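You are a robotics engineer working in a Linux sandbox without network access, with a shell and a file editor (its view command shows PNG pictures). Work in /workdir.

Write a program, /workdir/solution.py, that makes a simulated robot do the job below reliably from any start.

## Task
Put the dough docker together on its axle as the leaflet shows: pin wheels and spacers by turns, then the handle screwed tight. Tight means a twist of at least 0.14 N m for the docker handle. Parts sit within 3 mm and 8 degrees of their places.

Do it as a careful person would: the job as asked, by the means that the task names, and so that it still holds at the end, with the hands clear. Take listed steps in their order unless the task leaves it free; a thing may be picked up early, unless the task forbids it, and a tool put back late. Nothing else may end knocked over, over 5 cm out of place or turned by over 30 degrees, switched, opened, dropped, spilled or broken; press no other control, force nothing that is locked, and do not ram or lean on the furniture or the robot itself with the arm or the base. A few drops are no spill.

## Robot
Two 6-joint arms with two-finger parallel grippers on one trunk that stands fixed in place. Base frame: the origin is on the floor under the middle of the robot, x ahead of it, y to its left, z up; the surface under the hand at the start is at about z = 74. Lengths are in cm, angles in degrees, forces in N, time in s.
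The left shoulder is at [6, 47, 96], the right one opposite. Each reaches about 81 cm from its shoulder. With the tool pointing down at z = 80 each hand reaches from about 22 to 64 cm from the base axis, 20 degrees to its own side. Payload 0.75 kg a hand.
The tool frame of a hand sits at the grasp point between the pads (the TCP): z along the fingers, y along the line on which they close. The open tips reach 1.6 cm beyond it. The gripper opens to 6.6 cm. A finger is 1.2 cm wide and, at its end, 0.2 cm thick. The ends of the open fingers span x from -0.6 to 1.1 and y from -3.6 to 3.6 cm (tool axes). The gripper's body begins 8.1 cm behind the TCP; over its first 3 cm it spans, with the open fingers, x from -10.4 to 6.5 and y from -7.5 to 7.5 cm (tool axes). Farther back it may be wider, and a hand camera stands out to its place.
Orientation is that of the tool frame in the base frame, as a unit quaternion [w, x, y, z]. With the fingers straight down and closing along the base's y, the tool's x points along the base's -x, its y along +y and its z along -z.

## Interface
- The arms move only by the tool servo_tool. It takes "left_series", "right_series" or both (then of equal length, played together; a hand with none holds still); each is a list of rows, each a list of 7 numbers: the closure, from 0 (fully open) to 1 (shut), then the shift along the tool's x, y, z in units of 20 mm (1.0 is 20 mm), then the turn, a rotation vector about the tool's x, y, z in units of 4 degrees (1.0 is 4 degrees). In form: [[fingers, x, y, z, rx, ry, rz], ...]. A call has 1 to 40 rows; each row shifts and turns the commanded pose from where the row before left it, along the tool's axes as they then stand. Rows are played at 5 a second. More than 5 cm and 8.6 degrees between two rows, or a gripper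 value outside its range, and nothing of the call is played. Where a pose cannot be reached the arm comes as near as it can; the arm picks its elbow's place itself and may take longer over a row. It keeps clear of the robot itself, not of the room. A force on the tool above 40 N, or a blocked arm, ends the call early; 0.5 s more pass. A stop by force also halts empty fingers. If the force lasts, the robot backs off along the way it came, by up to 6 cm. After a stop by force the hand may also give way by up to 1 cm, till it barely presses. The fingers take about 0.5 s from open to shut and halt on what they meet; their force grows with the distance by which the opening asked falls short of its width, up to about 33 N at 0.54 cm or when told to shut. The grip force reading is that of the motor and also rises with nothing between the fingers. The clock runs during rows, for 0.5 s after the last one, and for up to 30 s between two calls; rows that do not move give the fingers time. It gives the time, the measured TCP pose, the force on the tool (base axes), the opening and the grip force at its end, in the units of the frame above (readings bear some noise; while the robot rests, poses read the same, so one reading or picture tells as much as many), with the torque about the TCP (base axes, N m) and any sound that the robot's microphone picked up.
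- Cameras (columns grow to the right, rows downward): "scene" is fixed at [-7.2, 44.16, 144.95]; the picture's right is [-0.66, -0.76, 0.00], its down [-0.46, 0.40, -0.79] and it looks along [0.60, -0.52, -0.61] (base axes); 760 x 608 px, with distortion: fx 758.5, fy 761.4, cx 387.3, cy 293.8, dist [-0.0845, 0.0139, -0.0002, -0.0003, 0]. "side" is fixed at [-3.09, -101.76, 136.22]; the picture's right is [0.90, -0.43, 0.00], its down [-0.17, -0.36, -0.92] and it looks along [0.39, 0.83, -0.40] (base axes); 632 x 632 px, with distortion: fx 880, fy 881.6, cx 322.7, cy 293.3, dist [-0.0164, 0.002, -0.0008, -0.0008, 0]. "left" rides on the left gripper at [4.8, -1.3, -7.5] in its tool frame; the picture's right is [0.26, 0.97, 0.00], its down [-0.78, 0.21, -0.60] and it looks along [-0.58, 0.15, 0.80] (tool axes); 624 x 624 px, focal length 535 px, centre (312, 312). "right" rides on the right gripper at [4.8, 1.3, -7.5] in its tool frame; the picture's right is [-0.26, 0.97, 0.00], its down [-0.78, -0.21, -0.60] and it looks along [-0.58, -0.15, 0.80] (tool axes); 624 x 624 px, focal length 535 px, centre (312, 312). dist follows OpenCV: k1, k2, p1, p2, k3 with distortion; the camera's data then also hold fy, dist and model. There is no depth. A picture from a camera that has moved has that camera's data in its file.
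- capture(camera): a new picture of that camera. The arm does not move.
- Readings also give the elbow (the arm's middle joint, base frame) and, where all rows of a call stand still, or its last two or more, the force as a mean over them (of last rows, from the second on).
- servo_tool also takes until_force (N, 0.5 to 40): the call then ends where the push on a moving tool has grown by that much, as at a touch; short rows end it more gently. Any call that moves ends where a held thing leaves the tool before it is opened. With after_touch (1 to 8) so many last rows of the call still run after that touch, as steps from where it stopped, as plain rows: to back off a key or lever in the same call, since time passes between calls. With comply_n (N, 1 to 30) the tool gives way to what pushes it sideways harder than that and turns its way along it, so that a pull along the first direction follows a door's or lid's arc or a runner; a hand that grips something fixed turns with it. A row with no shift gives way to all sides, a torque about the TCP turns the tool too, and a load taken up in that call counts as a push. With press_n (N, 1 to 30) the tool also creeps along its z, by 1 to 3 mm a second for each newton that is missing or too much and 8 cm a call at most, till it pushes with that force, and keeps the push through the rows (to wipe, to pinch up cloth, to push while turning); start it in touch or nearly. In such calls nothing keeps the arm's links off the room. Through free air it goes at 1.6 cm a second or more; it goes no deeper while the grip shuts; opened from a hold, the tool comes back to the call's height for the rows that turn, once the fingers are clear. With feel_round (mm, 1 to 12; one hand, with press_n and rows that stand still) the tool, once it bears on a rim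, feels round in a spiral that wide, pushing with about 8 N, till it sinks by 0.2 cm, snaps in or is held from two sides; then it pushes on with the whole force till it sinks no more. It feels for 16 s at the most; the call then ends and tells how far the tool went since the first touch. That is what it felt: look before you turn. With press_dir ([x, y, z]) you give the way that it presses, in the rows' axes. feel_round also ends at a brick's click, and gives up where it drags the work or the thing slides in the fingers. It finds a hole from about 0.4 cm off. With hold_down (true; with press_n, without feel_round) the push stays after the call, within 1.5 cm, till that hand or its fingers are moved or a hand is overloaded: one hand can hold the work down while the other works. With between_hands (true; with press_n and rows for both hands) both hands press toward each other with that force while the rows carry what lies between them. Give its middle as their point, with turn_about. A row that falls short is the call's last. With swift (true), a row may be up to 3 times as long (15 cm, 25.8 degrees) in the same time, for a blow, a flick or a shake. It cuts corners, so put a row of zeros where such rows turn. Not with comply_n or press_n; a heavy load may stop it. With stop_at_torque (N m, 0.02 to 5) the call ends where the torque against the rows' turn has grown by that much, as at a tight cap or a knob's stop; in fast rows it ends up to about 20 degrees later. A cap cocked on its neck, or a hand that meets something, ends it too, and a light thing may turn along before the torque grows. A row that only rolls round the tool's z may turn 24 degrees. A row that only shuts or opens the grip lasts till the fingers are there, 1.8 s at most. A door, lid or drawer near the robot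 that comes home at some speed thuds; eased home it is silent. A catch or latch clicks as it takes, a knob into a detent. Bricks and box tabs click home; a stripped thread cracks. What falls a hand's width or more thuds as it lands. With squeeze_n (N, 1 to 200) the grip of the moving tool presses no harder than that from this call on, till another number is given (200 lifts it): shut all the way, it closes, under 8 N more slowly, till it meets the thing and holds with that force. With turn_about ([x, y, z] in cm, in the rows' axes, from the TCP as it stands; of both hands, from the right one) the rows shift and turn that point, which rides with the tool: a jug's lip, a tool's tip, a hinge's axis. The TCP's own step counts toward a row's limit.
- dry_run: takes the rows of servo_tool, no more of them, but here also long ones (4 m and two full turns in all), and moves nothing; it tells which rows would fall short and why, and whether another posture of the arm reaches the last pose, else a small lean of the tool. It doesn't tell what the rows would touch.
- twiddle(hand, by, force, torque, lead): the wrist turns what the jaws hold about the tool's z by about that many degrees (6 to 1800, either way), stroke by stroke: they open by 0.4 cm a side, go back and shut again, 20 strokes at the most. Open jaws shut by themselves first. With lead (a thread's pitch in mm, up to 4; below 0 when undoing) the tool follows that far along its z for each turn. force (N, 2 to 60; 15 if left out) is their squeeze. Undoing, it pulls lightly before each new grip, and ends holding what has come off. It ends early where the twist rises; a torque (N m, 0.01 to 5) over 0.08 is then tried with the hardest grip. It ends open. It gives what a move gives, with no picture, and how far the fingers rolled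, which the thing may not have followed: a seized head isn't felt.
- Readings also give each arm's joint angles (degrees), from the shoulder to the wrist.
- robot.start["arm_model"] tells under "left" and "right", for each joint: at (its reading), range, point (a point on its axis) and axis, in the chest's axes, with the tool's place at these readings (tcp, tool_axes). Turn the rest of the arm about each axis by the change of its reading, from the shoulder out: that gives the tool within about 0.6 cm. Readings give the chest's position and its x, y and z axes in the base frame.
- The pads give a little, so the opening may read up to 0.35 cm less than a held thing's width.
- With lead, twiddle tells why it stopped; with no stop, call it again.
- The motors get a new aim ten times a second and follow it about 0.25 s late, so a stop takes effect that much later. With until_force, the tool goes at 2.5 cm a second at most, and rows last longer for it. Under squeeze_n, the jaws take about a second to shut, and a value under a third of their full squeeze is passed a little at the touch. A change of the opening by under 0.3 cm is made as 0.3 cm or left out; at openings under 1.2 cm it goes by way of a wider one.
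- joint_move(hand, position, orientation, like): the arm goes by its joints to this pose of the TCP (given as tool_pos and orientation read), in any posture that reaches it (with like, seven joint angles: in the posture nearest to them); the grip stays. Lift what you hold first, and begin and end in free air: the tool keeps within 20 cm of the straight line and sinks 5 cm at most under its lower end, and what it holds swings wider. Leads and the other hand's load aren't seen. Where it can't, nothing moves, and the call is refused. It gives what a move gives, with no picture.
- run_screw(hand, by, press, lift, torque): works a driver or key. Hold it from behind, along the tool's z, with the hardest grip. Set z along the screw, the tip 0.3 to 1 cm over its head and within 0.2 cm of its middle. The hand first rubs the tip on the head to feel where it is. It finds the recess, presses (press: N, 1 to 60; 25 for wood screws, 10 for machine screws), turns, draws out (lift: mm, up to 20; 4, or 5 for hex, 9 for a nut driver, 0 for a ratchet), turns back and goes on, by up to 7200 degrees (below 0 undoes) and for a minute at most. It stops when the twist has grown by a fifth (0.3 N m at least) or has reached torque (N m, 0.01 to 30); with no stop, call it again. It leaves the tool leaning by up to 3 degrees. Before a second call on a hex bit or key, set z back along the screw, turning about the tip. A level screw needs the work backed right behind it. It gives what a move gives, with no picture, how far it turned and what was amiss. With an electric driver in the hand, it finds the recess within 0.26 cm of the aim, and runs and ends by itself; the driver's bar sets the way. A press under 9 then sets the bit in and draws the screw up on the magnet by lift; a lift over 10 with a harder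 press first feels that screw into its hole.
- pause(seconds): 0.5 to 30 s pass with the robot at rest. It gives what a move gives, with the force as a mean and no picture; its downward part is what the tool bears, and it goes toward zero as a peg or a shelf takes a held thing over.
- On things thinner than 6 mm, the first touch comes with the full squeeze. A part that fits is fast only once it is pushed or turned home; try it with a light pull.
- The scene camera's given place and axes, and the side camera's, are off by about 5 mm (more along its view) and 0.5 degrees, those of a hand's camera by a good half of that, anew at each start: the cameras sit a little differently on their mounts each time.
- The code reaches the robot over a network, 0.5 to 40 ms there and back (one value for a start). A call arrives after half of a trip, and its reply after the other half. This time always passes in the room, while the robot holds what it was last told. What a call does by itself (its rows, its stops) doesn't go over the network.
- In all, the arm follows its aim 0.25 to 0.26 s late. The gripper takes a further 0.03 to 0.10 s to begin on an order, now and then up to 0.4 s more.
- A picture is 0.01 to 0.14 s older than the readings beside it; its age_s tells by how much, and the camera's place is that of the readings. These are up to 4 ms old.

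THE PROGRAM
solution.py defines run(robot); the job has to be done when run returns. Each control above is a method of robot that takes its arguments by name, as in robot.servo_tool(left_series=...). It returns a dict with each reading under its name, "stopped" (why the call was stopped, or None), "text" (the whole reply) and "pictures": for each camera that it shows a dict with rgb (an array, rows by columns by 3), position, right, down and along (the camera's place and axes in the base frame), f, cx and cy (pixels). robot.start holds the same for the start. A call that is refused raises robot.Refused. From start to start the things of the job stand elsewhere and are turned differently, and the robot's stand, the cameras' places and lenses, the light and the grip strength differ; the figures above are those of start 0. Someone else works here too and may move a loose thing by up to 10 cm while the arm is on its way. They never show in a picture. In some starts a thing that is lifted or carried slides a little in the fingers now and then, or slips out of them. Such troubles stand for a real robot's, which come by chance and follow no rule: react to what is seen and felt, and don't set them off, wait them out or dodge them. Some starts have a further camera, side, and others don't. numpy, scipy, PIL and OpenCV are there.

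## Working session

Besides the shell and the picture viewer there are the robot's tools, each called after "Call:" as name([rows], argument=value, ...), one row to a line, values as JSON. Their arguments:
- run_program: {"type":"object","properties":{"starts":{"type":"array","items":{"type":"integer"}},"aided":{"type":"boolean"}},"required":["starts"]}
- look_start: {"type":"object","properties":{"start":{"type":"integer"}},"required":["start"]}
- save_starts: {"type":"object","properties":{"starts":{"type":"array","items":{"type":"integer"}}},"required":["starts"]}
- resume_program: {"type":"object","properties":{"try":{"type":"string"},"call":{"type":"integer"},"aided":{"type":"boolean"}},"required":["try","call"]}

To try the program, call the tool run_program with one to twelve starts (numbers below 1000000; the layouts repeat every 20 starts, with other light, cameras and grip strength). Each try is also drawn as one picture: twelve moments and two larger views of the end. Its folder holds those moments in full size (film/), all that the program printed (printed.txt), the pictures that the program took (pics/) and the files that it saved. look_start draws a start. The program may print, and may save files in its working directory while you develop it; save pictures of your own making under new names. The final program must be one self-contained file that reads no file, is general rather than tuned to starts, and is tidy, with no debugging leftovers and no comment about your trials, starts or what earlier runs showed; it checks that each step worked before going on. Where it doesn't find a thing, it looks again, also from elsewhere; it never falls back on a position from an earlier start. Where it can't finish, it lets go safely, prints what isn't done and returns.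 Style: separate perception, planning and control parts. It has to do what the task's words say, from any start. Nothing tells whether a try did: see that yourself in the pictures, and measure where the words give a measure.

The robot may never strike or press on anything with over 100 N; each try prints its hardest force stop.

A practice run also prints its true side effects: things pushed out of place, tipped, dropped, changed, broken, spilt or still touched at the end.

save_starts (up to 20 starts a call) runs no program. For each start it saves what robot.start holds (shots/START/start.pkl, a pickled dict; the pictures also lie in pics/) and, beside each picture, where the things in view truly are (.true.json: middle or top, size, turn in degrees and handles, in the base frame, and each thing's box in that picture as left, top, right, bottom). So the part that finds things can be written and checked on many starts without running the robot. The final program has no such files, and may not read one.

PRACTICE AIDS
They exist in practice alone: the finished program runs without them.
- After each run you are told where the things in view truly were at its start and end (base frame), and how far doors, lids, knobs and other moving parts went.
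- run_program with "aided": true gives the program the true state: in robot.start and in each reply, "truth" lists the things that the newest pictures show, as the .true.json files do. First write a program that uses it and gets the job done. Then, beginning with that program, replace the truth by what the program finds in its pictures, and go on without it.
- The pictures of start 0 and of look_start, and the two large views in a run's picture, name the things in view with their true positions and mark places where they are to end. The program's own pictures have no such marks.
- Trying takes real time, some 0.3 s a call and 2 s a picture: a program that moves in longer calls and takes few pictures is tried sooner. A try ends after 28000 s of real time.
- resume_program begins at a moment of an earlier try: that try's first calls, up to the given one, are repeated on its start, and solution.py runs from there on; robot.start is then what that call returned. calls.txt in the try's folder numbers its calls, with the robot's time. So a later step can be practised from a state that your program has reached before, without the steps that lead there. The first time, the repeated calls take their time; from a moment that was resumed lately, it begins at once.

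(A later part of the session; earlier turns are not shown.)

```bash
cd /workdir && cat src/d_*.py src/e_*.py
```

```text
# ======================================================================================
# Perception: what is believed about the hands, the cameras and the things
# ======================================================================================


class Belief:
    """One Gaussian over the corrections to all poses, so that each sighting also calibrates the arm."""

    def __init__(self):
        self.mean, self.cov = np.zeros(0), np.zeros((0, 0))

    def allot(self, count):
        self.mean, self.cov = np.pad(self.mean, (0, count)), np.pad(self.cov, (0, count))
        return np.arange(len(self.mean) - count, len(self.mean))

    def forget(self, slots, spread, keep=0.0):
        self.mean[slots] *= keep
        self.cov[slots] *= keep
        self.cov[:, slots] *= keep
        self.blur(slots, np.sqrt(1 - keep ** 2) * np.asarray(spread))

    def blur(self, slots, spread):
        self.cov[slots, slots] += np.square(spread)

    def relation(self, frame, seen_from, values):
        """One frame's pose within another, and its slope with respect to the corrections."""
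        slots = np.union1d(frame.depends_on(), seen_from.depends_on())
        scatter = np.eye(len(values))[slots]

        def relative(change):
            return inverse(seen_from.pose_at(values + change @ scatter)) @ frame.pose_at(values + change @ scatter)
        pose = relative(np.zeros(len(slots)))
        return pose, jacobian(lambda change: difference(relative(change), pose), len(slots))[1] @ scatter

    def expect(self, frame, camera):
        pose, slope = self.relation(frame, camera, self.mean)
        return pose, slope @ self.cov @ slope.T

    def absorb(self, frame, camera, fit, doubt, gate=np.inf):
        """Takes in a fit whose own error has the covariance doubt, unless it is more surprising than the gate."""
        values, noise = self.mean, 2 * np.eye(6) + fit.root @ doubt @ fit.root.T
        for _ in range(2):
            pose, slope = self.relation(frame, camera, values)
            slope = fit.root @ slope
            miss = fit.root @ difference(pose, fit.pose) + fit.rest + slope @ (self.mean - values)
            weights = np.linalg.inv(slope @ self.cov @ slope.T + noise)
            gain = self.cov @ slope.T @ weights
            values = self.mean - gain @ miss
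        if miss @ weights @ miss > gate:
            return False
        shrink = np.eye(len(values)) - gain @ slope
        self.mean, self.cov = values, shrink @ self.cov @ shrink.T + gain @ noise @ gain.T
        return True


class Frame:
    """A rough pose, in the room or on a hand, with a correction that the belief keeps."""

    def __init__(self, belief, pose, spread, parent=None):
        self.belief, self.slots = belief, belief.allot(6)
        self.put(pose, spread, parent)

    def put(self, pose, spread, parent=None):
        self.rough, self.parent = pose, parent
        self.belief.forget(self.slots, spread)

    def depends_on(self):
        return np.r_[self.slots, self.parent.depends_on()] if self.parent else self.slots

    def local_at(self, values):
        return nudged(self.rough, *values[self.slots].reshape(2, 3))

    def pose_at(self, values):
        return self.parent.pose_at(values) @ self.local_at(values) if self.parent else self.local_at(values)

    @property
    def local(self):
        return self.local_at(self.belief.mean)

    @property
    def pose(self):
        return self.pose_at(self.belief.mean)

    @property
    def place(self):
        return self.pose[:3, 3]


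class Hand:
    """Where a tool truly is: its joints and its base are off by a fixed part and one that varies with posture."""
    FIXED = (0.7, 0.7, 0.7, 2.0, 2.0, 2.0, 0.3, 0.3, 0.3)
    VARYING = (0.1, 0.1, 0.1, 0.35, 0.35, 0.35)

    def __init__(self, belief, chain, joints):
        self.belief, self.chain, self.joints, self.pictured_at = belief, chain, joints, joints
        self.fixed, self.varying = belief.allot(9), belief.allot(6)
        belief.forget(self.fixed, self.FIXED)
        belief.forget(self.varying, self.VARYING)

    def catch_up(self):
        """Lets the varying errors fade by the way that the joints have come since the last picture."""
        way = norm(self.joints - self.pictured_at)
        self.belief.forget(self.varying, self.VARYING, np.exp(-way / 600 - (way / 70) ** 2))
        self.pictured_at = self.joints

    def depends_on(self):
        return np.r_[self.fixed, self.varying]

    def errors(self, values):
        return values[self.fixed[:6]] + values[self.varying], values[self.fixed[6:]]

    def pose_at(self, values):
        offsets, shift = self.errors(values)
        return nudged(self.chain.forward(self.joints + offsets), shift)

    @property
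    def pose(self):
        return self.pose_at(self.belief.mean)

    def posture(self, joints):
        """The tool's true pose and the joints' places at these joint readings."""
        offsets, shift = self.errors(self.belief.mean)
        tool, points, _ = self.chain.frames(joints + offsets)
        return nudged(tool, shift), points + shift

    def joints_for(self, pose, seed=None):
        """The joint readings at which the tool truly has this pose, or None."""
        offsets, shift = self.errors(self.belief.mean)
        joints = self.chain.solve(nudged(pose, -shift), (self.joints if seed is None else seed) + offsets)
        return None if joints is None else joints - offsets


# ======================================================================================
# Perception: the scene
# ======================================================================================

WORK_AREA = np.array([[15.0, -70.0], [75.0, 50.0]])     # what the arms can reach of the table lies within


def work_grid(step, z):
    """The middles of square cells that cover the work area, by rows and columns."""
    xs, ys = (np.arange(low + step / 2, high, step) for low, high in WORK_AREA.T)
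    return np.stack(np.broadcast_arrays(xs[:, None], ys, z), axis=-1)


def spaced(places, distance):
    """The places in their order, without those that are nearer than the distance to an earlier one."""
    kept = []
    for place in places:
        if all(norm((place - other)[:2]) >= distance for other in kept):
            kept.append(place)
            yield place


class Thing(Frame):
    def __init__(self, belief, kind, pose, spread, parent=None):
        super().__init__(belief, pose, spread, parent)
        self.kind = kind

    @property
    def lowest(self):
        return apply(self.pose, self.kind.bulk.points)[:, 2].min()

    @property
    def support(self):
        """The height of what a loose part rests on: the table, a board or a peg's collar."""
        lowest = self.lowest
        return min((TABLE_HEIGHT, BOARD_HEIGHT, BOARD_HEIGHT + COLLAR_RISE), key=lambda level: abs(level - lowest - 0.1))


class Camera(Frame):
    """A camera in the room or on an arm. One on an arm finds its own place from the fingers in its picture."""

    def __init__(self, belief, data, arm=None):
        pose = make_pose(data["position"], nearest_rotation(np.c_[data["right"], data["down"], data["along"]]))
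        self.arm, self.lens = arm, Picture.of(data)
        if not arm:
            super().__init__(belief, pose, np.zeros(6))
            return
        super().__init__(belief, inverse(arm.tool) @ pose, [0.3] * 3 + [0.4] * 3, arm.hand)
        fit = locate(self.lens, finger_edges(arm.width), *belief.expect(arm.hand, self))
        if fit.score > 0.4:
            belief.absorb(arm.hand, self, fit, spread_of(0.02, 0.4))

    def would_see(self, points, held):
        """The share of some points, given in the tool's axes, that would show past the fingers and a held part."""
        into_camera = inverse(self.local)
        self.lens.screens[:] = [(finger, into_camera) for finger in finger_solids(held.kind.width)]
        self.lens.screens.append((held.kind.bulk, into_camera @ held.local))
        return self.lens.shows(apply(into_camera, points)).mean()


class Tabletop:
    """A map of where the table was last seen bare."""
    STEP = 0.5

    def __init__(self):
        self.points = work_grid(self.STEP, TABLE_HEIGHT)
        self.room = np.zeros(self.points.shape[:2])     # how far the bare table goes on round each point

    def note(self, picture, camera):
        points = apply(inverse(camera), self.points)
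        seen = picture.shows(points.reshape(-1, 3)).reshape(self.room.shape)
        seen &= np.linalg.norm(points, axis=-1) < 2.2 * (camera[2, 3] - TABLE_HEIGHT)
        bare = np.where(seen, is_table(*picture.colours(points)), self.room > 0)
        self.room = ndimage.distance_transform_edt(bare) * self.STEP

    def bare(self, points):
        cells = (points[:, :2] - self.points[0, 0, :2]) / self.STEP
        return ndimage.map_coordinates(self.room, cells.T, order=1).min() > 0.3


class Scene:
    """What is known of the things: the stand with its axle, the loose parts, the held one and those on the axle."""
    BOARD_SPAN = 22     # parts within this distance may share a board, and move with it

    def __init__(self, robot, belief, arms):
        self.robot, self.belief, self.tabletop = robot, belief, Tabletop()
        self.cameras = {name: Camera(belief, data, arms.get(name)) for name, data in robot.start["pictures"].items()}
        self.stand = self.axle = self.held = None
        self.loose, self.stack, self.empty_pegs = [], [], []

    def view(self, name):
        return View(self, self.cameras[name], Picture.of(self.robot.capture(camera=name)["pictures"][name]))

    def things(self):
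        return [thing for thing in (self.stand, self.axle, self.held, *self.stack, *self.loose) if thing]

    def missing(self, kind):
        return (STAND, *ORDER).count(kind) - sum(thing.kind is kind for thing in self.things())

    def hints(self, kinds, fallen):
        """Where the fixed cameras show something like a missing thing. They are too far off to tell more."""
        views = [self.view(name) for name, camera in self.cameras.items() if not camera.arm]
        for kind, view in itertools.product(kinds, views):
            for fit in view.candidates(kind, fallen):
                if self.missing(kind):
                    yield apply(view.camera.pose, fit.pose[:3, 3])

    def add(self, thing):
        if thing.kind is STAND:
            self.stand, self.axle = thing, Thing(self.belief, AXLE, np.eye(4), np.zeros(6), thing)
            self.stir()
        else:
            self.loose.append(thing)

    def neighbours(self, part):
        return [other for other in self.loose if norm(other.place - part.place) < self.BOARD_SPAN]

    def take(self, part, hold, hand):
        """Notes that a loose part is in a hand, which may have shifted its board a little."""
        for other in self.neighbours(part):
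            self.belief.blur(other.slots, [0.15, 0.15, 0, 0, 0, 1.0])
        if part.support > BOARD_HEIGHT:
            self.empty_pegs.append(make_pose([*part.place[:2], part.lowest]))
        self.loose.remove(part)
        part.put(hold, np.zeros(6), hand)
        self.held = part

    def lose(self, part, confirmed=()):
        """Forgets a loose part that is not where it was, and its neighbours unless they are confirmed."""
        doubtful = [other for other in self.neighbours(part) if other not in confirmed]
        self.loose = [other for other in self.loose if other not in doubtful]
        self.empty_pegs = [peg for peg in self.empty_pegs if norm(peg[:3, 3] - part.place) > self.BOARD_SPAN]

    def stir(self):
        """Allows for the play of the axle in its socket and of the parts on it, after they were touched."""
        self.belief.forget(self.axle.slots, [0.06, 0.06, 0.02, 0.2, 0.2, 2.0], keep=0.6)
        for part in self.stack:
            self.belief.forget(part.slots, [0.08, 0.08, 0.03, 0.4, 0.4, 3.0], keep=0.6)

    def seat(self, kind):
        """How high above the axle's tip the middle of the next part comes to rest."""
        if kind is HANDLE:
            return HANDLE_CAUGHT
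        return sum(2 * part.kind.half for part in self.stack) + kind.half - ROD_LENGTH

    def threaded(self):
        """Whether the axle's tip is within the held part."""
        foot = apply(inverse(self.axle.pose) @ self.held.pose, -UP * self.held.kind.half)
        return foot[2] < -0.4 and norm(foot[:2]) < 0.8

    def cylinders(self, spared=None):
        """Pose, radius and half height of cylinders that enclose what stands, or may stand, on the table."""
        if not self.stand:
            return [(make_pose([*WORK_AREA.mean(axis=0), TABLE_HEIGHT]), 100.0, AXLE_LENGTH)]
        found = [(part.pose, part.kind.radius, part.kind.half) for part in self.loose + self.stack
                 if part is not spared]
        for top, radius in ((0, 0.4), (-ROD_LENGTH, 1.7), (-16.1, 3.6), (-20.4, 5.0)):
            half = (AXLE_LENGTH + top) / 2
            found.append((self.stand.pose @ make_pose(UP * (top - half)), radius, half))
        return found + [(peg, 0.7, COLLAR_RISE) for peg in self.empty_pegs]


class View:
    """One picture of the scene, in which known things are sighted and new ones searched for."""
    ENOUGH_IF_EXPECTED, ENOUGH_IF_NEW, ENOUGH_FOR_A_HINT = 0.62, 0.72, 0.57     # evidence
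    RANGE = 50      # within which a hand's camera is trusted to tell that a thing is there or gone
    CELL = 5.0

    def __init__(self, scene, camera, picture):
        self.scene, self.belief, self.camera, self.picture = scene, scene.belief, camera, picture
        self.fingers = finger_solids(camera.arm.width) if camera.arm else []
        if camera.arm:
            camera.arm.hand.catch_up()

    def screen_all_but(self, spared):
        into_camera = inverse(self.camera.pose)
        self.picture.screens[:] = [(finger, inverse(self.camera.local)) for finger in self.fingers] + [
            (thing.kind.bulk, into_camera @ thing.pose) for thing in self.scene.things()
            if thing is not spared and {thing, spared} != {self.scene.stand, self.scene.axle}]

    def evidence(self, kind, fit):
        """How well a fit's outline follows the edges. The right colour adds to it, but glare may take that away."""
        patch = apply(fit.pose, kind.patch)
        patch = patch[self.picture.shows(patch)]
        return fit.score + 0.15 * (kind.colour(*self.picture.colours(patch[None])).mean() if len(patch) else 0.8)

    def absorb(self, thing, fit):
        """Takes in a fit. Its size, and so its distance, is less sure than the rest, and a round thing's turn is void."""
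        along_ray = np.r_[fit.pose[:3, 3] * (0.015 if thing.kind is AXLE else 0.005), 0, 0, 0]
        about_axis = np.r_[0, 0, 0, fit.pose[:3, 2] * (0 if thing.kind.period else 30)]
        doubt = spread_of(0.015 + 0.0005 * fit.pose[2, 3], 0.4 + 0.02 * fit.pose[2, 3])
        doubt += np.outer(along_ray, along_ray) + np.outer(about_axis, about_axis)
        return self.belief.absorb(thing, self.camera, fit, doubt, gate=40)

    def share(self, thing):
        """How much of a thing's outline this picture should show."""
        self.screen_all_but(thing)
        return Outline(self.picture, thing.kind.shape, inverse(self.camera.pose) @ thing.pose, 160).share

    def sight(self, thing, most=30):
        """Looks for a thing where it is believed to be, and corrects the belief; tells whether it is there."""
        self.screen_all_but(thing)
        expected, spread = self.belief.expect(thing, self.camera)
        fit = locate(self.picture, thing.kind.shape, expected, spread + spread_of(0.1, 0.7), most)
        return self.evidence(thing.kind, fit) > self.ENOUGH_IF_EXPECTED and self.absorb(thing, fit)

    def sight_axle(self):
        """Sights the axle and the topmost wheel on it; tells whether the place of the tip is confirmed."""
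        wheels = [part for part in self.scene.stack if part.kind is WHEEL][-1:]
        return any([self.share(thing) > least and self.sight(thing)
                    for thing, least in zip([self.scene.axle] + wheels, (0.03, 0.25))])

    def sight_seated(self, kind, spin=None):
        """Looks for the next part in its seat on the axle, and adds it to the stack if it is there."""
        spread = [0.1, 0.1, 0.3 if kind is HANDLE else 0.04, 1.0, 1.0, 1 + kind.period / (4 if spin is None else 15)]
        part = Thing(self.belief, kind, upright(UP * self.scene.seat(kind), spin or 0.0), spread, self.scene.axle)
        if self.sight(part, 90):
            self.scene.stack.append(part)
            self.sight_axle()
        return part in self.scene.stack

    def scan(self, kind, fallen):
        """Rough fits of a kind in each cell of the work area, where the picture has its colour."""
        into_camera = inverse(self.camera.pose)
        shifts = square_grid(self.CELL / 2 + 0.1, 0.2) @ into_camera[:3, :3].T
        rests = kind.rests(fallen)
        for cell in work_grid(self.CELL, 0.0).reshape(-1, 3):
            for pose in into_camera @ make_pose(cell) @ rests:
                if pose[2, 3] < 8 or not self.picture.contains(self.picture.project(apply(pose, kind.patch[0])), -60):
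                    break
                likely = kind.colour(*self.picture.colours(apply(pose, kind.patch) + shifts[:, None])).mean(axis=1)
                if not likely.any():
                    break
                if likely.max() > 0.8:
                    yield slide(self.picture.coarse(pose[2, 3]), kind.shape, pose, shifts[likely > 0.8])

    def on_paper(self, kind, fit):
        around = apply(make_pose(fit.pose[:3, 3]), ring(1.5 * kind.radius + 0.5, 0, 24))
        _, saturation, value = self.picture.colours(around[None])
        return np.mean((saturation < 0.33) & (value > self.picture.paper_value)) > 0.5

    def candidates(self, kind, fallen):
        """Convincing fits of a missing kind, the best first. Drawings on the leaflet do not count."""
        if not self.scene.missing(kind):
            return []
        self.screen_all_but(None)
        tried, fits = [], []
        for rough in sorted(self.scan(kind, fallen), key=Fit.rank):
            if rough.score < 0.15 or len(fits) >= self.scene.missing(kind) + 6:
                break
            place_and_axis = np.r_[rough.pose[:3, 3] / kind.radius, rough.pose[:3, 2]]
            if rough.share > 0.6 and all(norm(place_and_axis - other) > 0.9 for other in tried):
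                tried.append(place_and_axis)
                along_ray = np.r_[1.5 * unit(rough.pose[:3, 3]), 0, 0, 0]
                spread = spread_of(0.2, 6.0 if fallen else 3.0) + np.outer(along_ray, along_ray)
                fits.append(locate(self.picture, kind.shape, rough.pose, spread, 90 if fallen else 30))
        enough = self.ENOUGH_IF_NEW if self.camera.arm else self.ENOUGH_FOR_A_HINT
        return sorted((fit for fit in fits if fit.share > (0.9 if fallen and kind is HANDLE else 0.6)
                       and self.evidence(kind, fit) > enough and not self.on_paper(kind, fit)), key=Fit.rank)

    def discover(self, kind, fallen):
        """Adds to the scene what the picture shows of the missing things of a kind."""
        for fit in self.candidates(kind, fallen):
            pose = self.camera.pose @ fit.pose
            known = any(norm(part.place - pose[:3, 3]) < 1.2 for part in self.scene.loose if part.kind is kind)
            if known or not self.scene.missing(kind) or norm(fit.pose[:3, 3]) > self.RANGE:
                continue
            if kind is STAND or not fallen:
                pose = upright([*pose[:2, 3], kind.rests(False)[0][2, 3]], bearing(pose[:, 0]))
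            level = [0.1, 0.1, 0.1] if kind is STAND else [1.2, 5.0, 5.0]
            thing = Thing(self.belief, kind, pose, [5.0, 5.0, *level, 10.0 if kind.period or fallen else 0.1])
            if self.absorb(thing, fit):
                self.scene.add(thing)

    def take_stock(self, fallen=False):
        """Sights the loose things in view, forgets those that are gone and searches for the missing ones."""
        if self.scene.stand and self.share(self.scene.stand) > 0.5:
            self.sight(self.scene.stand)
        shares = {part: self.share(part) for part in self.scene.loose}
        confirmed = [part for part, share in shares.items() if share > 0.6 and self.sight(part)]
        for part, share in shares.items():
            if share > 0.95 and part not in confirmed and norm(part.place - self.camera.place) < self.RANGE:
                self.scene.lose(part, confirmed)
        for kind in KINDS:
            self.discover(kind, fallen)
        self.screen_all_but(None)
        self.scene.tabletop.note(self.picture, self.camera.pose)
```

```bash
cd /workdir && cat src/f_*.py src/g_*.py
```

```text
# ======================================================================================
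# Planning
# ======================================================================================


def tool_axes(heading, pitch):
    """The axes of a tool that points down, raised by the pitch toward the heading, with its camera behind."""
    return rotation(UP * heading) @ rotation([0, -pitch, 0]) @ np.diag([-1.0, 1.0, -1.0])


def heading_of(tool):
    return bearing(np.cross(tool[:3, 1], UP))


def backed(tool, distance):
    return tool @ make_pose([0, 0, -distance])


def gripping(grip, heading, pitch):
    """The tool's pose in the frame of the part that it grips."""
    return make_pose(UP * grip.height, tool_axes(heading, pitch)) @ make_pose([-PAD_MIDDLE, 0, grip.depth - TIP_REACH])


def row_of_balls(start, end, count):
    """Balls (x, y, z, radius) evenly spaced from one to another."""
    return np.linspace(np.array(start, float), np.array(end, float), count)


@functools.lru_cache(maxsize=None)
def gripper_balls(width):
    """Balls that fill the gripper, in the tool's axes."""
    balls = [row_of_balls((x, -6.3, -9.4, 1.5), (x, 6.3, -9.4, 1.5), 7) for x in (-2, 0, 2)]
    balls += [row_of_balls((0, 0, -13, 3.4), (0, 0, -20, 4.2), 3),
              row_of_balls((-9, 0, -12.4, 3), (-5, 0, -13.4, 2), 3),
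              row_of_balls((5.5, -1.5, -8.4, 1.2), (5.5, 1.5, -8.4, 1.2), 2)]
    for side in (-1, 1):
        balls += [row_of_balls((PAD_MIDDLE, side * (width / 2 + 0.5), -0.2, 0.6),
                               (x, side * (width / 2 + 1.9), -5.8, 1.4), 4) for x in (-2.3, 2.8)]
        balls.append((PAD_MIDDLE, side * (width / 2 + 0.1), TIP_REACH - 0.5, 0.5))
    return np.vstack(balls)


def strain(joints):
    """How near a posture comes to a singular one or to the joints' ends; infinite if it is too near."""
    if joints is None:
        return np.inf
    _, shoulder, elbow, forearm, wrist, roll = joints
    if not (-70 < shoulder < 68 and 12 < elbow < 165 and abs(forearm) < 120 and 14 < wrist < 122 and abs(roll) < 165):
        return np.inf
    near = np.maximum([(38 - elbow) / 14, (32 - wrist) / 10, (wrist - 105) / 12], 0)
    return float(near @ near + (forearm / 50) ** 2 + (roll / 100) ** 2)


@dataclass
class Choice:
    cost: float
    plan: object


def cheapest(choices):
    best = min(choices, key=lambda choice: choice.cost, default=None)
    return best if best and np.isfinite(best.cost) else None


class Planner:
    """Chooses postures and paths for one arm that keep clear of the things, the table and the other arm."""
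    APPROACH = 4.5      # the fingers come at a part along their length from so far
    LIFT = 2.5          # takes a part off its peg
    HOVER = 2.2         # between a part and the axle's tip while both are looked at
    STROKE = 90
    PITCHES = (0, 8, 15, 22, 30, 35, 40, 45)
    PLATFORM = np.array([11.3, -12.0])      # the front edge of the robot's stand, ahead of and above a shoulder
    PARKED = np.array([0.0, -28.0, 123.0, 0.0, 65.0, 0.0])

    def __init__(self, scene, arm):
        self.scene, self.arm, self.hand = scene, arm, arm.hand
        self.camera, self.shoulder = scene.cameras[arm.name], arm.chain.shoulder
        self.failed_grasps = []

    def outward(self, place):
        return bearing(place - self.shoulder)

    def reach(self, tool):
        """The elbow-up posture that gives the tool this pose, or None."""
        chain = self.arm.chain
        sense, swing = chain.axes[0, 2], self.outward(apply(tool, chain.wrist))
        return self.hand.joints_for(tool, np.array([sense * swing, 20, 80, 0, 60, sense * wrap(swing - heading_of(tool))]))

    @staticmethod
    def balls(arm, joints, width):
        tool, points = arm.hand.posture(joints)
        gripper = gripper_balls(round(width, 1))
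        return tool, np.vstack([np.c_[apply(tool, gripper[:, :3]), gripper[:, 3]],
                                row_of_balls((*points[4], 4.0), (*points[2], 4.5), 8)])

    def clearance(self, joints, width=OPENING, spared=None, low=False, load=None, other=PARKED):
        """The least gap between the arm, with its load, and all but the spared thing. Low fingers may near the table."""
        tool, balls = self.balls(self.arm, joints, width)
        if load:
            balls = np.vstack([balls, np.pad(apply(tool @ load.local, load.kind.bulk.points), ((0, 0), (0, 1)))])
        centres, radii = balls[:, :3], balls[:, 3]
        gaps = [np.where((radii < 1) & low, np.inf, centres[:, 2] - BOARD_HEIGHT),
                ((centres - self.shoulder)[:, ::2] - self.PLATFORM).max(axis=1)]
        for pose, radius, half in self.scene.cylinders(spared):
            local = apply(inverse(pose), centres)
            outside = np.c_[np.hypot(local[:, 0], local[:, 1]) - radius, np.abs(local[:, 2]) - half]
            gaps.append(np.hypot(*np.maximum(outside, 0).T) + np.minimum(outside.max(axis=1), 0))
        others = self.balls(self.arm.other, other, OPENING)[1]
        gaps.append((cdist(centres, others[:, :3]) - others[:, 3] - 2.5).min(axis=1))
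        return float((np.min(gaps, axis=0) - radii).min())

    def effort(self, tools, least=0.5, **room):
        """The cost of the worst of some poses; infinite if one is out of reach or has less than the least gap."""
        worst = 0.0
        for tool in tools:
            joints = self.reach(tool)
            gap = self.clearance(joints, **room) if np.isfinite(strain(joints)) else -np.inf
            if gap < least:
                return np.inf
            worst = max(worst, strain(joints) + max(least + 1.2 - gap, 0) ** 2)
        return worst

    def detours(self, joints):
        """Postures higher up and nearer to the shoulder than the given one."""
        tool = self.hand.posture(joints)[0]
        inward = -rotation(UP * self.outward(tool[:3, 3]))[:, 0]
        for rise, pull in ((4, 0), (9, 2), (3, 9), (15, 4), (10, 14), (21, 7), (27, 12)):
            raised = self.reach(nudged(tool, UP * rise + inward * pull))
            if raised is not None:
                raised[3:] = joints[3], np.clip(joints[4] + np.sum(joints[1:3] - raised[1:3]), 24, 115), joints[5]
                if np.isfinite(strain(raised)):
                    yield raised

    def path(self, goal):
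        """The shortest way found to a posture on which the gaps widen with the distance from both ends, or None."""
        ends = [self.arm.joints, goal]
        gap = functools.partial(self.clearance, width=self.arm.width, load=self.scene.held, other=self.arm.other.joints)
        places = np.array([self.hand.posture(joints)[0][:3, 3] for joints in ends])
        end_gaps = np.array([gap(joints) for joints in ends])

        def roomy(joints, widening):
            distances = np.linalg.norm(places - self.hand.posture(joints)[0][:3, 3], axis=1)
            return gap(joints) >= min(1 + 10 * widening, *(end_gaps - 0.3 + widening * distances))
        vias = [[[]] + [[via] for via in self.detours(joints)] for joints in ends]
        routes = sorted(([ends[0], *first, *second, goal] for first, second in itertools.product(*vias)),
                        key=lambda route: np.linalg.norm(np.diff(route, axis=0)[:, :3], axis=1).sum())
        for widening, route in itertools.product((0.2, 0.03), routes):
            if all(roomy(joints, widening) for a, b in itertools.pairwise(route)
                   for joints in np.linspace(a, b, int(norm((b - a) / [1.5, 2, 2, 5, 4, 8])) + 2)):
                return route[1:]
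        return None

    def viewpoint(self, place, distance, best_pitch=0, best_turn=0):
        """The best pose of the tool for its camera to see a place from about so far."""
        headroom = BOARD_HEIGHT + (COLLAR_RISE + 2 * HANDLE.half + 3.5) * self.scene.missing(HANDLE)
        choices = []
        for pitch, turn, stretch in itertools.product((0, 12, 24, 36, 48), (0, -25, 25), (1.0, 1.25, 1.5)):
            axes = tool_axes(self.outward(place) + best_turn + turn, pitch)
            tool = make_pose(place - axes @ apply(self.camera.local, unit([0, -0.2, 1]) * distance * stretch), axes)
            if tool[2, 3] > headroom:
                cost = ((pitch - best_pitch) / 20) ** 2 + (turn / 25) ** 2 + 6 * stretch
                choices.append(Choice(cost + self.effort([tool], least=2.5), tool))
        return cheapest(choices)

    def grasps(self, part, grip, pitch):
        """The choices of a tool's pose, in a part's frame, for one grip and pitch."""
        kind, support = part.kind, part.support
        floor = part.lowest - COLLAR_RISE * (support > BOARD_HEIGHT)
        for face, heading in itertools.product(kind.faces, np.arange(grip.turn, 360, kind.period or 15)):
            grasp = face @ gripping(grip, heading, pitch)
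            tool = part.pose @ grasp
            tips = apply(tool, fingertips(kind.opening))
            if tool[2, 2] < -0.6 and tips[:, 2].min() > floor + 0.03:
                risks = sum(norm(difference(tool, failed) / [2, 2, 2, 30, 30, 30]) < 1 for failed in self.failed_grasps)
                risks += support < BOARD_HEIGHT and not self.scene.tabletop.bare(tips)
                tools = [tool, backed(tool, self.APPROACH), nudged(tool, UP * self.LIFT)]
                yield Choice(self.effort(tools, width=kind.opening, spared=part, low=True) + 4 * risks, grasp)

    def best_grasp(self, part, pitches, plan_sequel):
        choices = []
        for rank, grip in enumerate(part.kind.grips):
            for pitch in pitches:
                grasp = cheapest(self.grasps(part, grip, pitch))
                if grasp and (sequel := plan_sequel(part.kind, inverse(gripping(grip, grip.turn, pitch)))):
                    choices.append(Choice(grasp.cost + sequel.cost + rank, grasp.plan))
            if choices and cheapest(choices).cost < rank + 2.5:
                break
        return cheapest(choices)

    def pick(self, part):
        """The best grasp of a part with which it can also be put on the axle."""
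        return self.best_grasp(part, self.PITCHES, self.threading)

    def rescue(self, part):
        """The best grasp of a badly lying part with which it can be set down upright in a better place."""
        return self.best_grasp(part, np.arange(-90, 91, 7.5), self.placing)

    def free_spots(self):
        """Bare places on the table near the stand, well within the reach of the arm that is nearer to it."""
        stand, tabletop = self.scene.stand.place, self.scene.tabletop
        shoulder = min(self.shoulder, self.arm.other.chain.shoulder, key=lambda place: norm(place - stand))
        spots = tabletop.points[tabletop.room > OPENING / 2 + 0.9]
        spots = spots[(spots[:, 0] > shoulder[0] + self.PLATFORM[0] + 10) & (spots[:, 0] < stand[0] + 11)]
        spots = [spot for spot in spots if norm((spot - stand)[:2]) > 9 and 28 < norm((spot - shoulder)[:2]) < 60]
        return list(itertools.islice(spaced(sorted(spots, key=lambda spot: norm(spot - stand)), 8), 6))

    def placing(self, kind, hold):
        """The best pose of the tool to set a held part down on the table. A ring may lean, since it drops flat."""
        choices, spots = [], self.free_spots()
        for leaning in (0,) if kind is HANDLE else (0, 17, 34):
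            tool = make_pose(axes=rotation(leaning * unit(turn_between(-hold[2, :3], UP)))) @ inverse(hold)
            lowest = apply(tool, np.vstack([apply(hold, kind.bulk.points), fingertips(kind.opening)]))[:, 2].min()
            for spot, spin in itertools.product(spots, range(0, 360, 20)):
                goal = upright(spot + UP * (0.15 - lowest), spin) @ tool
                tools = [goal, backed(goal, self.APPROACH), nudged(goal, UP * self.APPROACH)]
                choices.append(Choice(self.effort(tools, width=kind.opening, low=True) + (leaning / 20) ** 2, goal))
        return cheapest(choices)

    def on_axle(self, hold, spin, height):
        """The tool's pose that has a held part on the axle's line, its middle so high above the tip."""
        return self.scene.axle.pose @ upright(UP * height, spin) @ inverse(hold)

    def threading(self, kind, hold):
        """The best spin to put a held part on the axle with; each wheel's pins go over the last one's gaps."""
        pitch = np.arctan2(-hold[0, 2], -hold[2, 2]) / DEG
        first = kind.period / 2 * sum(part.kind is kind for part in self.scene.stack)
        choices = []
        for spin in np.arange(0, 360, kind.period if kind is WHEEL else 15) + first:
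            tools = [self.on_axle(hold, spin, height + self.HOVER) for height in (kind.half, self.scene.seat(kind))]
            turn = wrap(heading_of(tools[0]) - self.outward(self.scene.axle.place))
            if abs(turn) < 40 and -10 < pitch < 51:     # otherwise the camera cannot guide it
                at_tip, at_seat = (self.effort([tool], least=0.2, width=kind.width) for tool in tools)
                cost = max(at_tip, min(at_seat, 8)) + (turn / 40) ** 2 + ((pitch - kind.pitch) / 15) ** 2
                choices.append(Choice(cost, spin))
        return cheapest(choices)

    def over_tip(self, part, spin):
        return self.on_axle(part.local, spin, part.kind.half + self.HOVER)

    def beside_tip(self, part, spin):
        """A pose from which the camera gets a second view of the axle's tip past a held part."""
        over = self.over_tip(part, spin)
        tip = apply(self.scene.axle.pose, lathed([(0.5, z) for z in (0, -0.7, -1.4, -3)], 4))
        tools = [nudged(over, rotation(UP * heading_of(over)) @ [ahead, side, -0.6])
                 for ahead in (0, -1.2, -2.4, -3.6) for side in (3.5, -3.5)]
        return max((tool for tool in tools if np.isfinite(self.effort([tool], width=part.kind.width))), default=over,
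                   key=lambda tool: self.camera.would_see(apply(inverse(tool), tip), part) - strain(self.reach(tool)) / 10)

    def release_height(self, part, spin):
        """How near to its seat the hand can bring a held ring."""
        for height in np.arange(self.scene.seat(part.kind) + 0.1, -part.kind.half, 0.4):
            if np.isfinite(self.effort([self.on_axle(part.local, spin, height)], least=0.2, width=part.kind.width)):
                return height
        return -part.kind.half

    def screwing(self):
        """The best hold for turning the handle on the axle, with the middle of a stroke at a spin of zero."""
        outward = self.outward(self.scene.axle.place) - bearing(self.scene.axle.pose[:, 0])
        choices = []
        for pitch, turn in itertools.product(self.PITCHES, (0, -15, 15)):
            hold = inverse(gripping(HANDLE.grips[0], outward + turn, pitch))
            tools = [self.on_axle(hold, share * self.STROKE, HANDLE_CAUGHT) for share in (-0.56, 0, 0.56)]
            tools += [backed(tool, self.APPROACH) for tool in tools]
            choices.append(Choice(self.effort(tools, spared=self.scene.stack[-1]) + (pitch / 15) ** 2, hold))
        return cheapest(choices)


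# ======================================================================================
# Control
# ======================================================================================


class Trouble(Exception):
    """A step did not work out."""


class Play:
    """Friction makes a soft joint stand still while its command crosses a band; this tracks and learns the bands."""
    USUAL = np.array([0.42, 1.4, 0.7, 0.25, 0.25, 0.25])

    def __init__(self):
        self.band = self.USUAL.copy()
        self.slack, self.side = np.zeros(6), np.zeros(6)

    def centre(self):
        self.slack, self.side = np.zeros(6), np.zeros(6)

    def lengthen(self, steps):
        """The commanded steps that make the joints take the wanted ones."""
        slack, commands = self.slack, []
        for step in steps:
            way = np.sign(step) * (np.abs(step) > 0.015)
            extra = way * np.maximum(0.45 * self.band - way * slack, 0)
            slack = np.where(way, way * self.band / 2, slack)
            commands.append(step + extra)
        return commands

    def note(self, commands, moved):
        """Takes in how far the joints have moved under some commanded steps."""
        total, way = np.sum(commands, axis=0), np.zeros(6)
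        for command in commands:
            way = np.where(np.abs(command) > 0.015, np.sign(command), way)
        one_way = np.abs(commands).sum(axis=0) < np.abs(total) + 0.05
        followed = (way * moved > 0.06) | ~one_way
        slack = self.slack + total - moved
        turned_back = followed & one_way & (way * self.side < 0) & (np.abs(moved).max() < 6)
        self.band += turned_back * np.clip(0.4 * (way * slack - self.band / 2), -0.2, 0.2)
        self.band = np.clip(self.band, 0.4 * self.USUAL, 1.9 * self.USUAL)
        self.slack = np.where(followed, way * self.band / 2, slack)
        self.side = np.where(followed, way, self.side)


class Arm:
    """Moves one arm and its gripper. Every move starts from the readings, so errors do not add up."""
    SAG = np.array([0.0, 1.0, 0.3, 0.0, 0.0, 0.0])      # how far the joints hang beyond their commands
    LEEWAY = np.array([0.3, np.inf, 0.55, np.inf, np.inf, 1.5])
    GUARD = 14                                          # N

    def __init__(self, robot, name, belief):
        start = robot.start
        self.robot, self.name, self.other = robot, name, None
        self.chain = Chain(start["arm_model"][name],
                           make_pose(start["chest position"], nearest_rotation(np.array(start["chest axes"]).T)))
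        self.hand = Hand(belief, self.chain, self.chain.zero)
        self.play, self.closure = Play(), 0.0
        self.read(start)

    @property
    def joints(self):
        return self.hand.joints

    @property
    def tool(self):
        return self.hand.pose

    @property
    def holding(self):
        return self.closure == 1 and self.width > 1.2

    def read(self, reply):
        """Takes in a reply; the coarse joint readings are sharpened with the reading of the tool's pose."""
        def reading(key):
            return np.array(reply[f"{self.name}_{key}"], float)
        joints = reading("joint angles")[self.chain.used]
        tool, slope = self.chain.slope(joints)
        miss = difference(make_pose(reading("tool_pos"), quaternion_axes(reading("orientation"))), tool)
        self.hand.joints = joints + slope.T @ np.linalg.solve(slope @ slope.T + spread_of(0.5, 2.0), miss)
        self.width, self.force, self.torque = float(reading("width")), reading("force"), reading("ft_torque")

    def call(self, control, **arguments):
        try:
            reply = getattr(self.robot, control)(**arguments)
        except self.robot.Refused as refusal:
            raise Trouble(f"the robot refused a move ({refusal})") from refusal
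        self.read(reply)
        self.other.read(reply)
        if self.closure == 1 and not self.holding:
            raise Trouble("the part is not between the fingers")
        return reply

    def rows(self, start, end):
        """The row from one commanded posture to the next, or several where one would be too long."""
        change = inverse(self.chain.forward(start)) @ self.chain.forward(end)
        shift, turn = change[:3, 3], rotation_vector(change)
        if norm(shift) > 4.8 or norm(turn) > 8.5:
            return self.rows(start, (start + end) / 2) + self.rows((start + end) / 2, end)
        return [np.r_[self.closure, shift / 2, turn / 4].tolist()]

    def step(self, steps, rest=1, **options):
        """Takes one joint step in each row and then rests for some rows; tells whether nothing stopped it."""
        commands = self.play.lengthen(steps) + [np.zeros(6)] * rest
        before = self.joints
        aims = before + self.play.slack - self.SAG + np.cumsum([np.zeros(6), *commands], axis=0)
        rows = [row for start, end in itertools.pairwise(aims) for row in self.rows(start, end)]
        if self.call("servo_tool", **{f"{self.name}_series": rows}, **options)["stopped"]:
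            self.play.centre()
            return False
        self.play.note(commands, self.joints - before)
        return True

    def follow(self, path, pace=3.0, turn_pace=7.6, **options):
        """Goes through the postures at so many cm and degrees a row; tells whether nothing stopped it."""
        steps = []
        for start, end in itertools.pairwise([self.joints, *path]):
            poses = map(self.chain.forward, np.linspace(start, end, 5))
            quarters = [difference(b, a) for a, b in itertools.pairwise(poses)]
            count = int(4 * max(max(norm(way[:3]) / pace, norm(way[3:]) / turn_pace) for way in quarters)) + 1
            steps += [(end - start) / count] * count
        return all(self.step(steps[first:first + 33], **options) for first in range(0, len(steps), 33))

    def posture_for(self, tool):
        joints = self.hand.joints_for(tool)
        if joints is None:
            raise Trouble("a place is out of reach")
        return joints

    def glide(self, goal, leg=2.6, pace=0.7):
        """Takes the tool along a straight line in short legs; tells whether nothing held it up."""
        start = self.tool
        way = difference(goal, start)
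        legs = int(norm(way[:3]) / leg) + 1
        for done in range(legs):
            poses = [nudged(start, *(way * (done + share) / legs).reshape(2, 3)) for share in (0.5, 1.0)]
            self.follow([self.posture_for(pose) for pose in poses], pace, until_force=self.GUARD)
            if norm(difference(poses[-1], self.tool)[:3]) > 0.9:
                return False
        return True

    def settle(self, goal, point=(0, 0, 0), within=(0.1, 0.1, 0.15), lift=0.0, tries=8):
        """Creeps up on a pose till a point of the tool is so far above its place; tells whether it got there.

        Base and elbow move in jerks, so the last millimetres are left to the shoulder and the wrist.
        """
        posture, unloaded = self.posture_for(goal), self.force
        wanted = apply(self.chain.forward(posture), point) + UP * lift
        for turn in range(tries + 1):
            tool, points, directions = self.chain.frames(self.joints)
            miss, step = (wanted - apply(tool, point)) / within, posture - self.joints
            step *= np.abs(step) > self.LEEWAY * (1 + 0.15 * turn)
            if turn == tries or (norm(miss) < 1 and not step.any()) or norm(self.force - unloaded) > self.GUARD:
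                break
            slope = (np.cross(directions, apply(tool, point) - points) * DEG / within).T
            for fine in ([3, 4], [1, 3, 4]):
                step[fine] += np.linalg.lstsq(slope[:, fine], miss - slope @ step, rcond=None)[0]
                if norm(miss - slope @ step) < 0.7:
                    break
            self.step([0.85 * step * min(1.0, 3 / np.abs(step).max())], rest=0)
        return norm(miss) < 2

    def sink(self, point, level, push=5.0):
        """Lowers a point of the tool to a level by the shoulder alone, or till it pushes with so many N."""
        unloaded = self.force[2]
        for _ in range(7):
            height = apply(self.tool, point)[2] - level
            if height < 0.12 or self.force[2] - unloaded > push:
                return
            drop_per_degree = -self.chain.slope(self.joints)[1][2, 1]
            self.step([np.eye(6)[1] * min(height, 0.45) / drop_per_degree], rest=0)

    def open(self, width=OPENING):
        if self.closure != 1 - width / OPENING:
            self.closure = 1 - width / OPENING
            self.step([], rest=2)

    def shut(self, squeeze):
        self.closure = 1.0
        self.step([], rest=4, squeeze_n=squeeze)
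```

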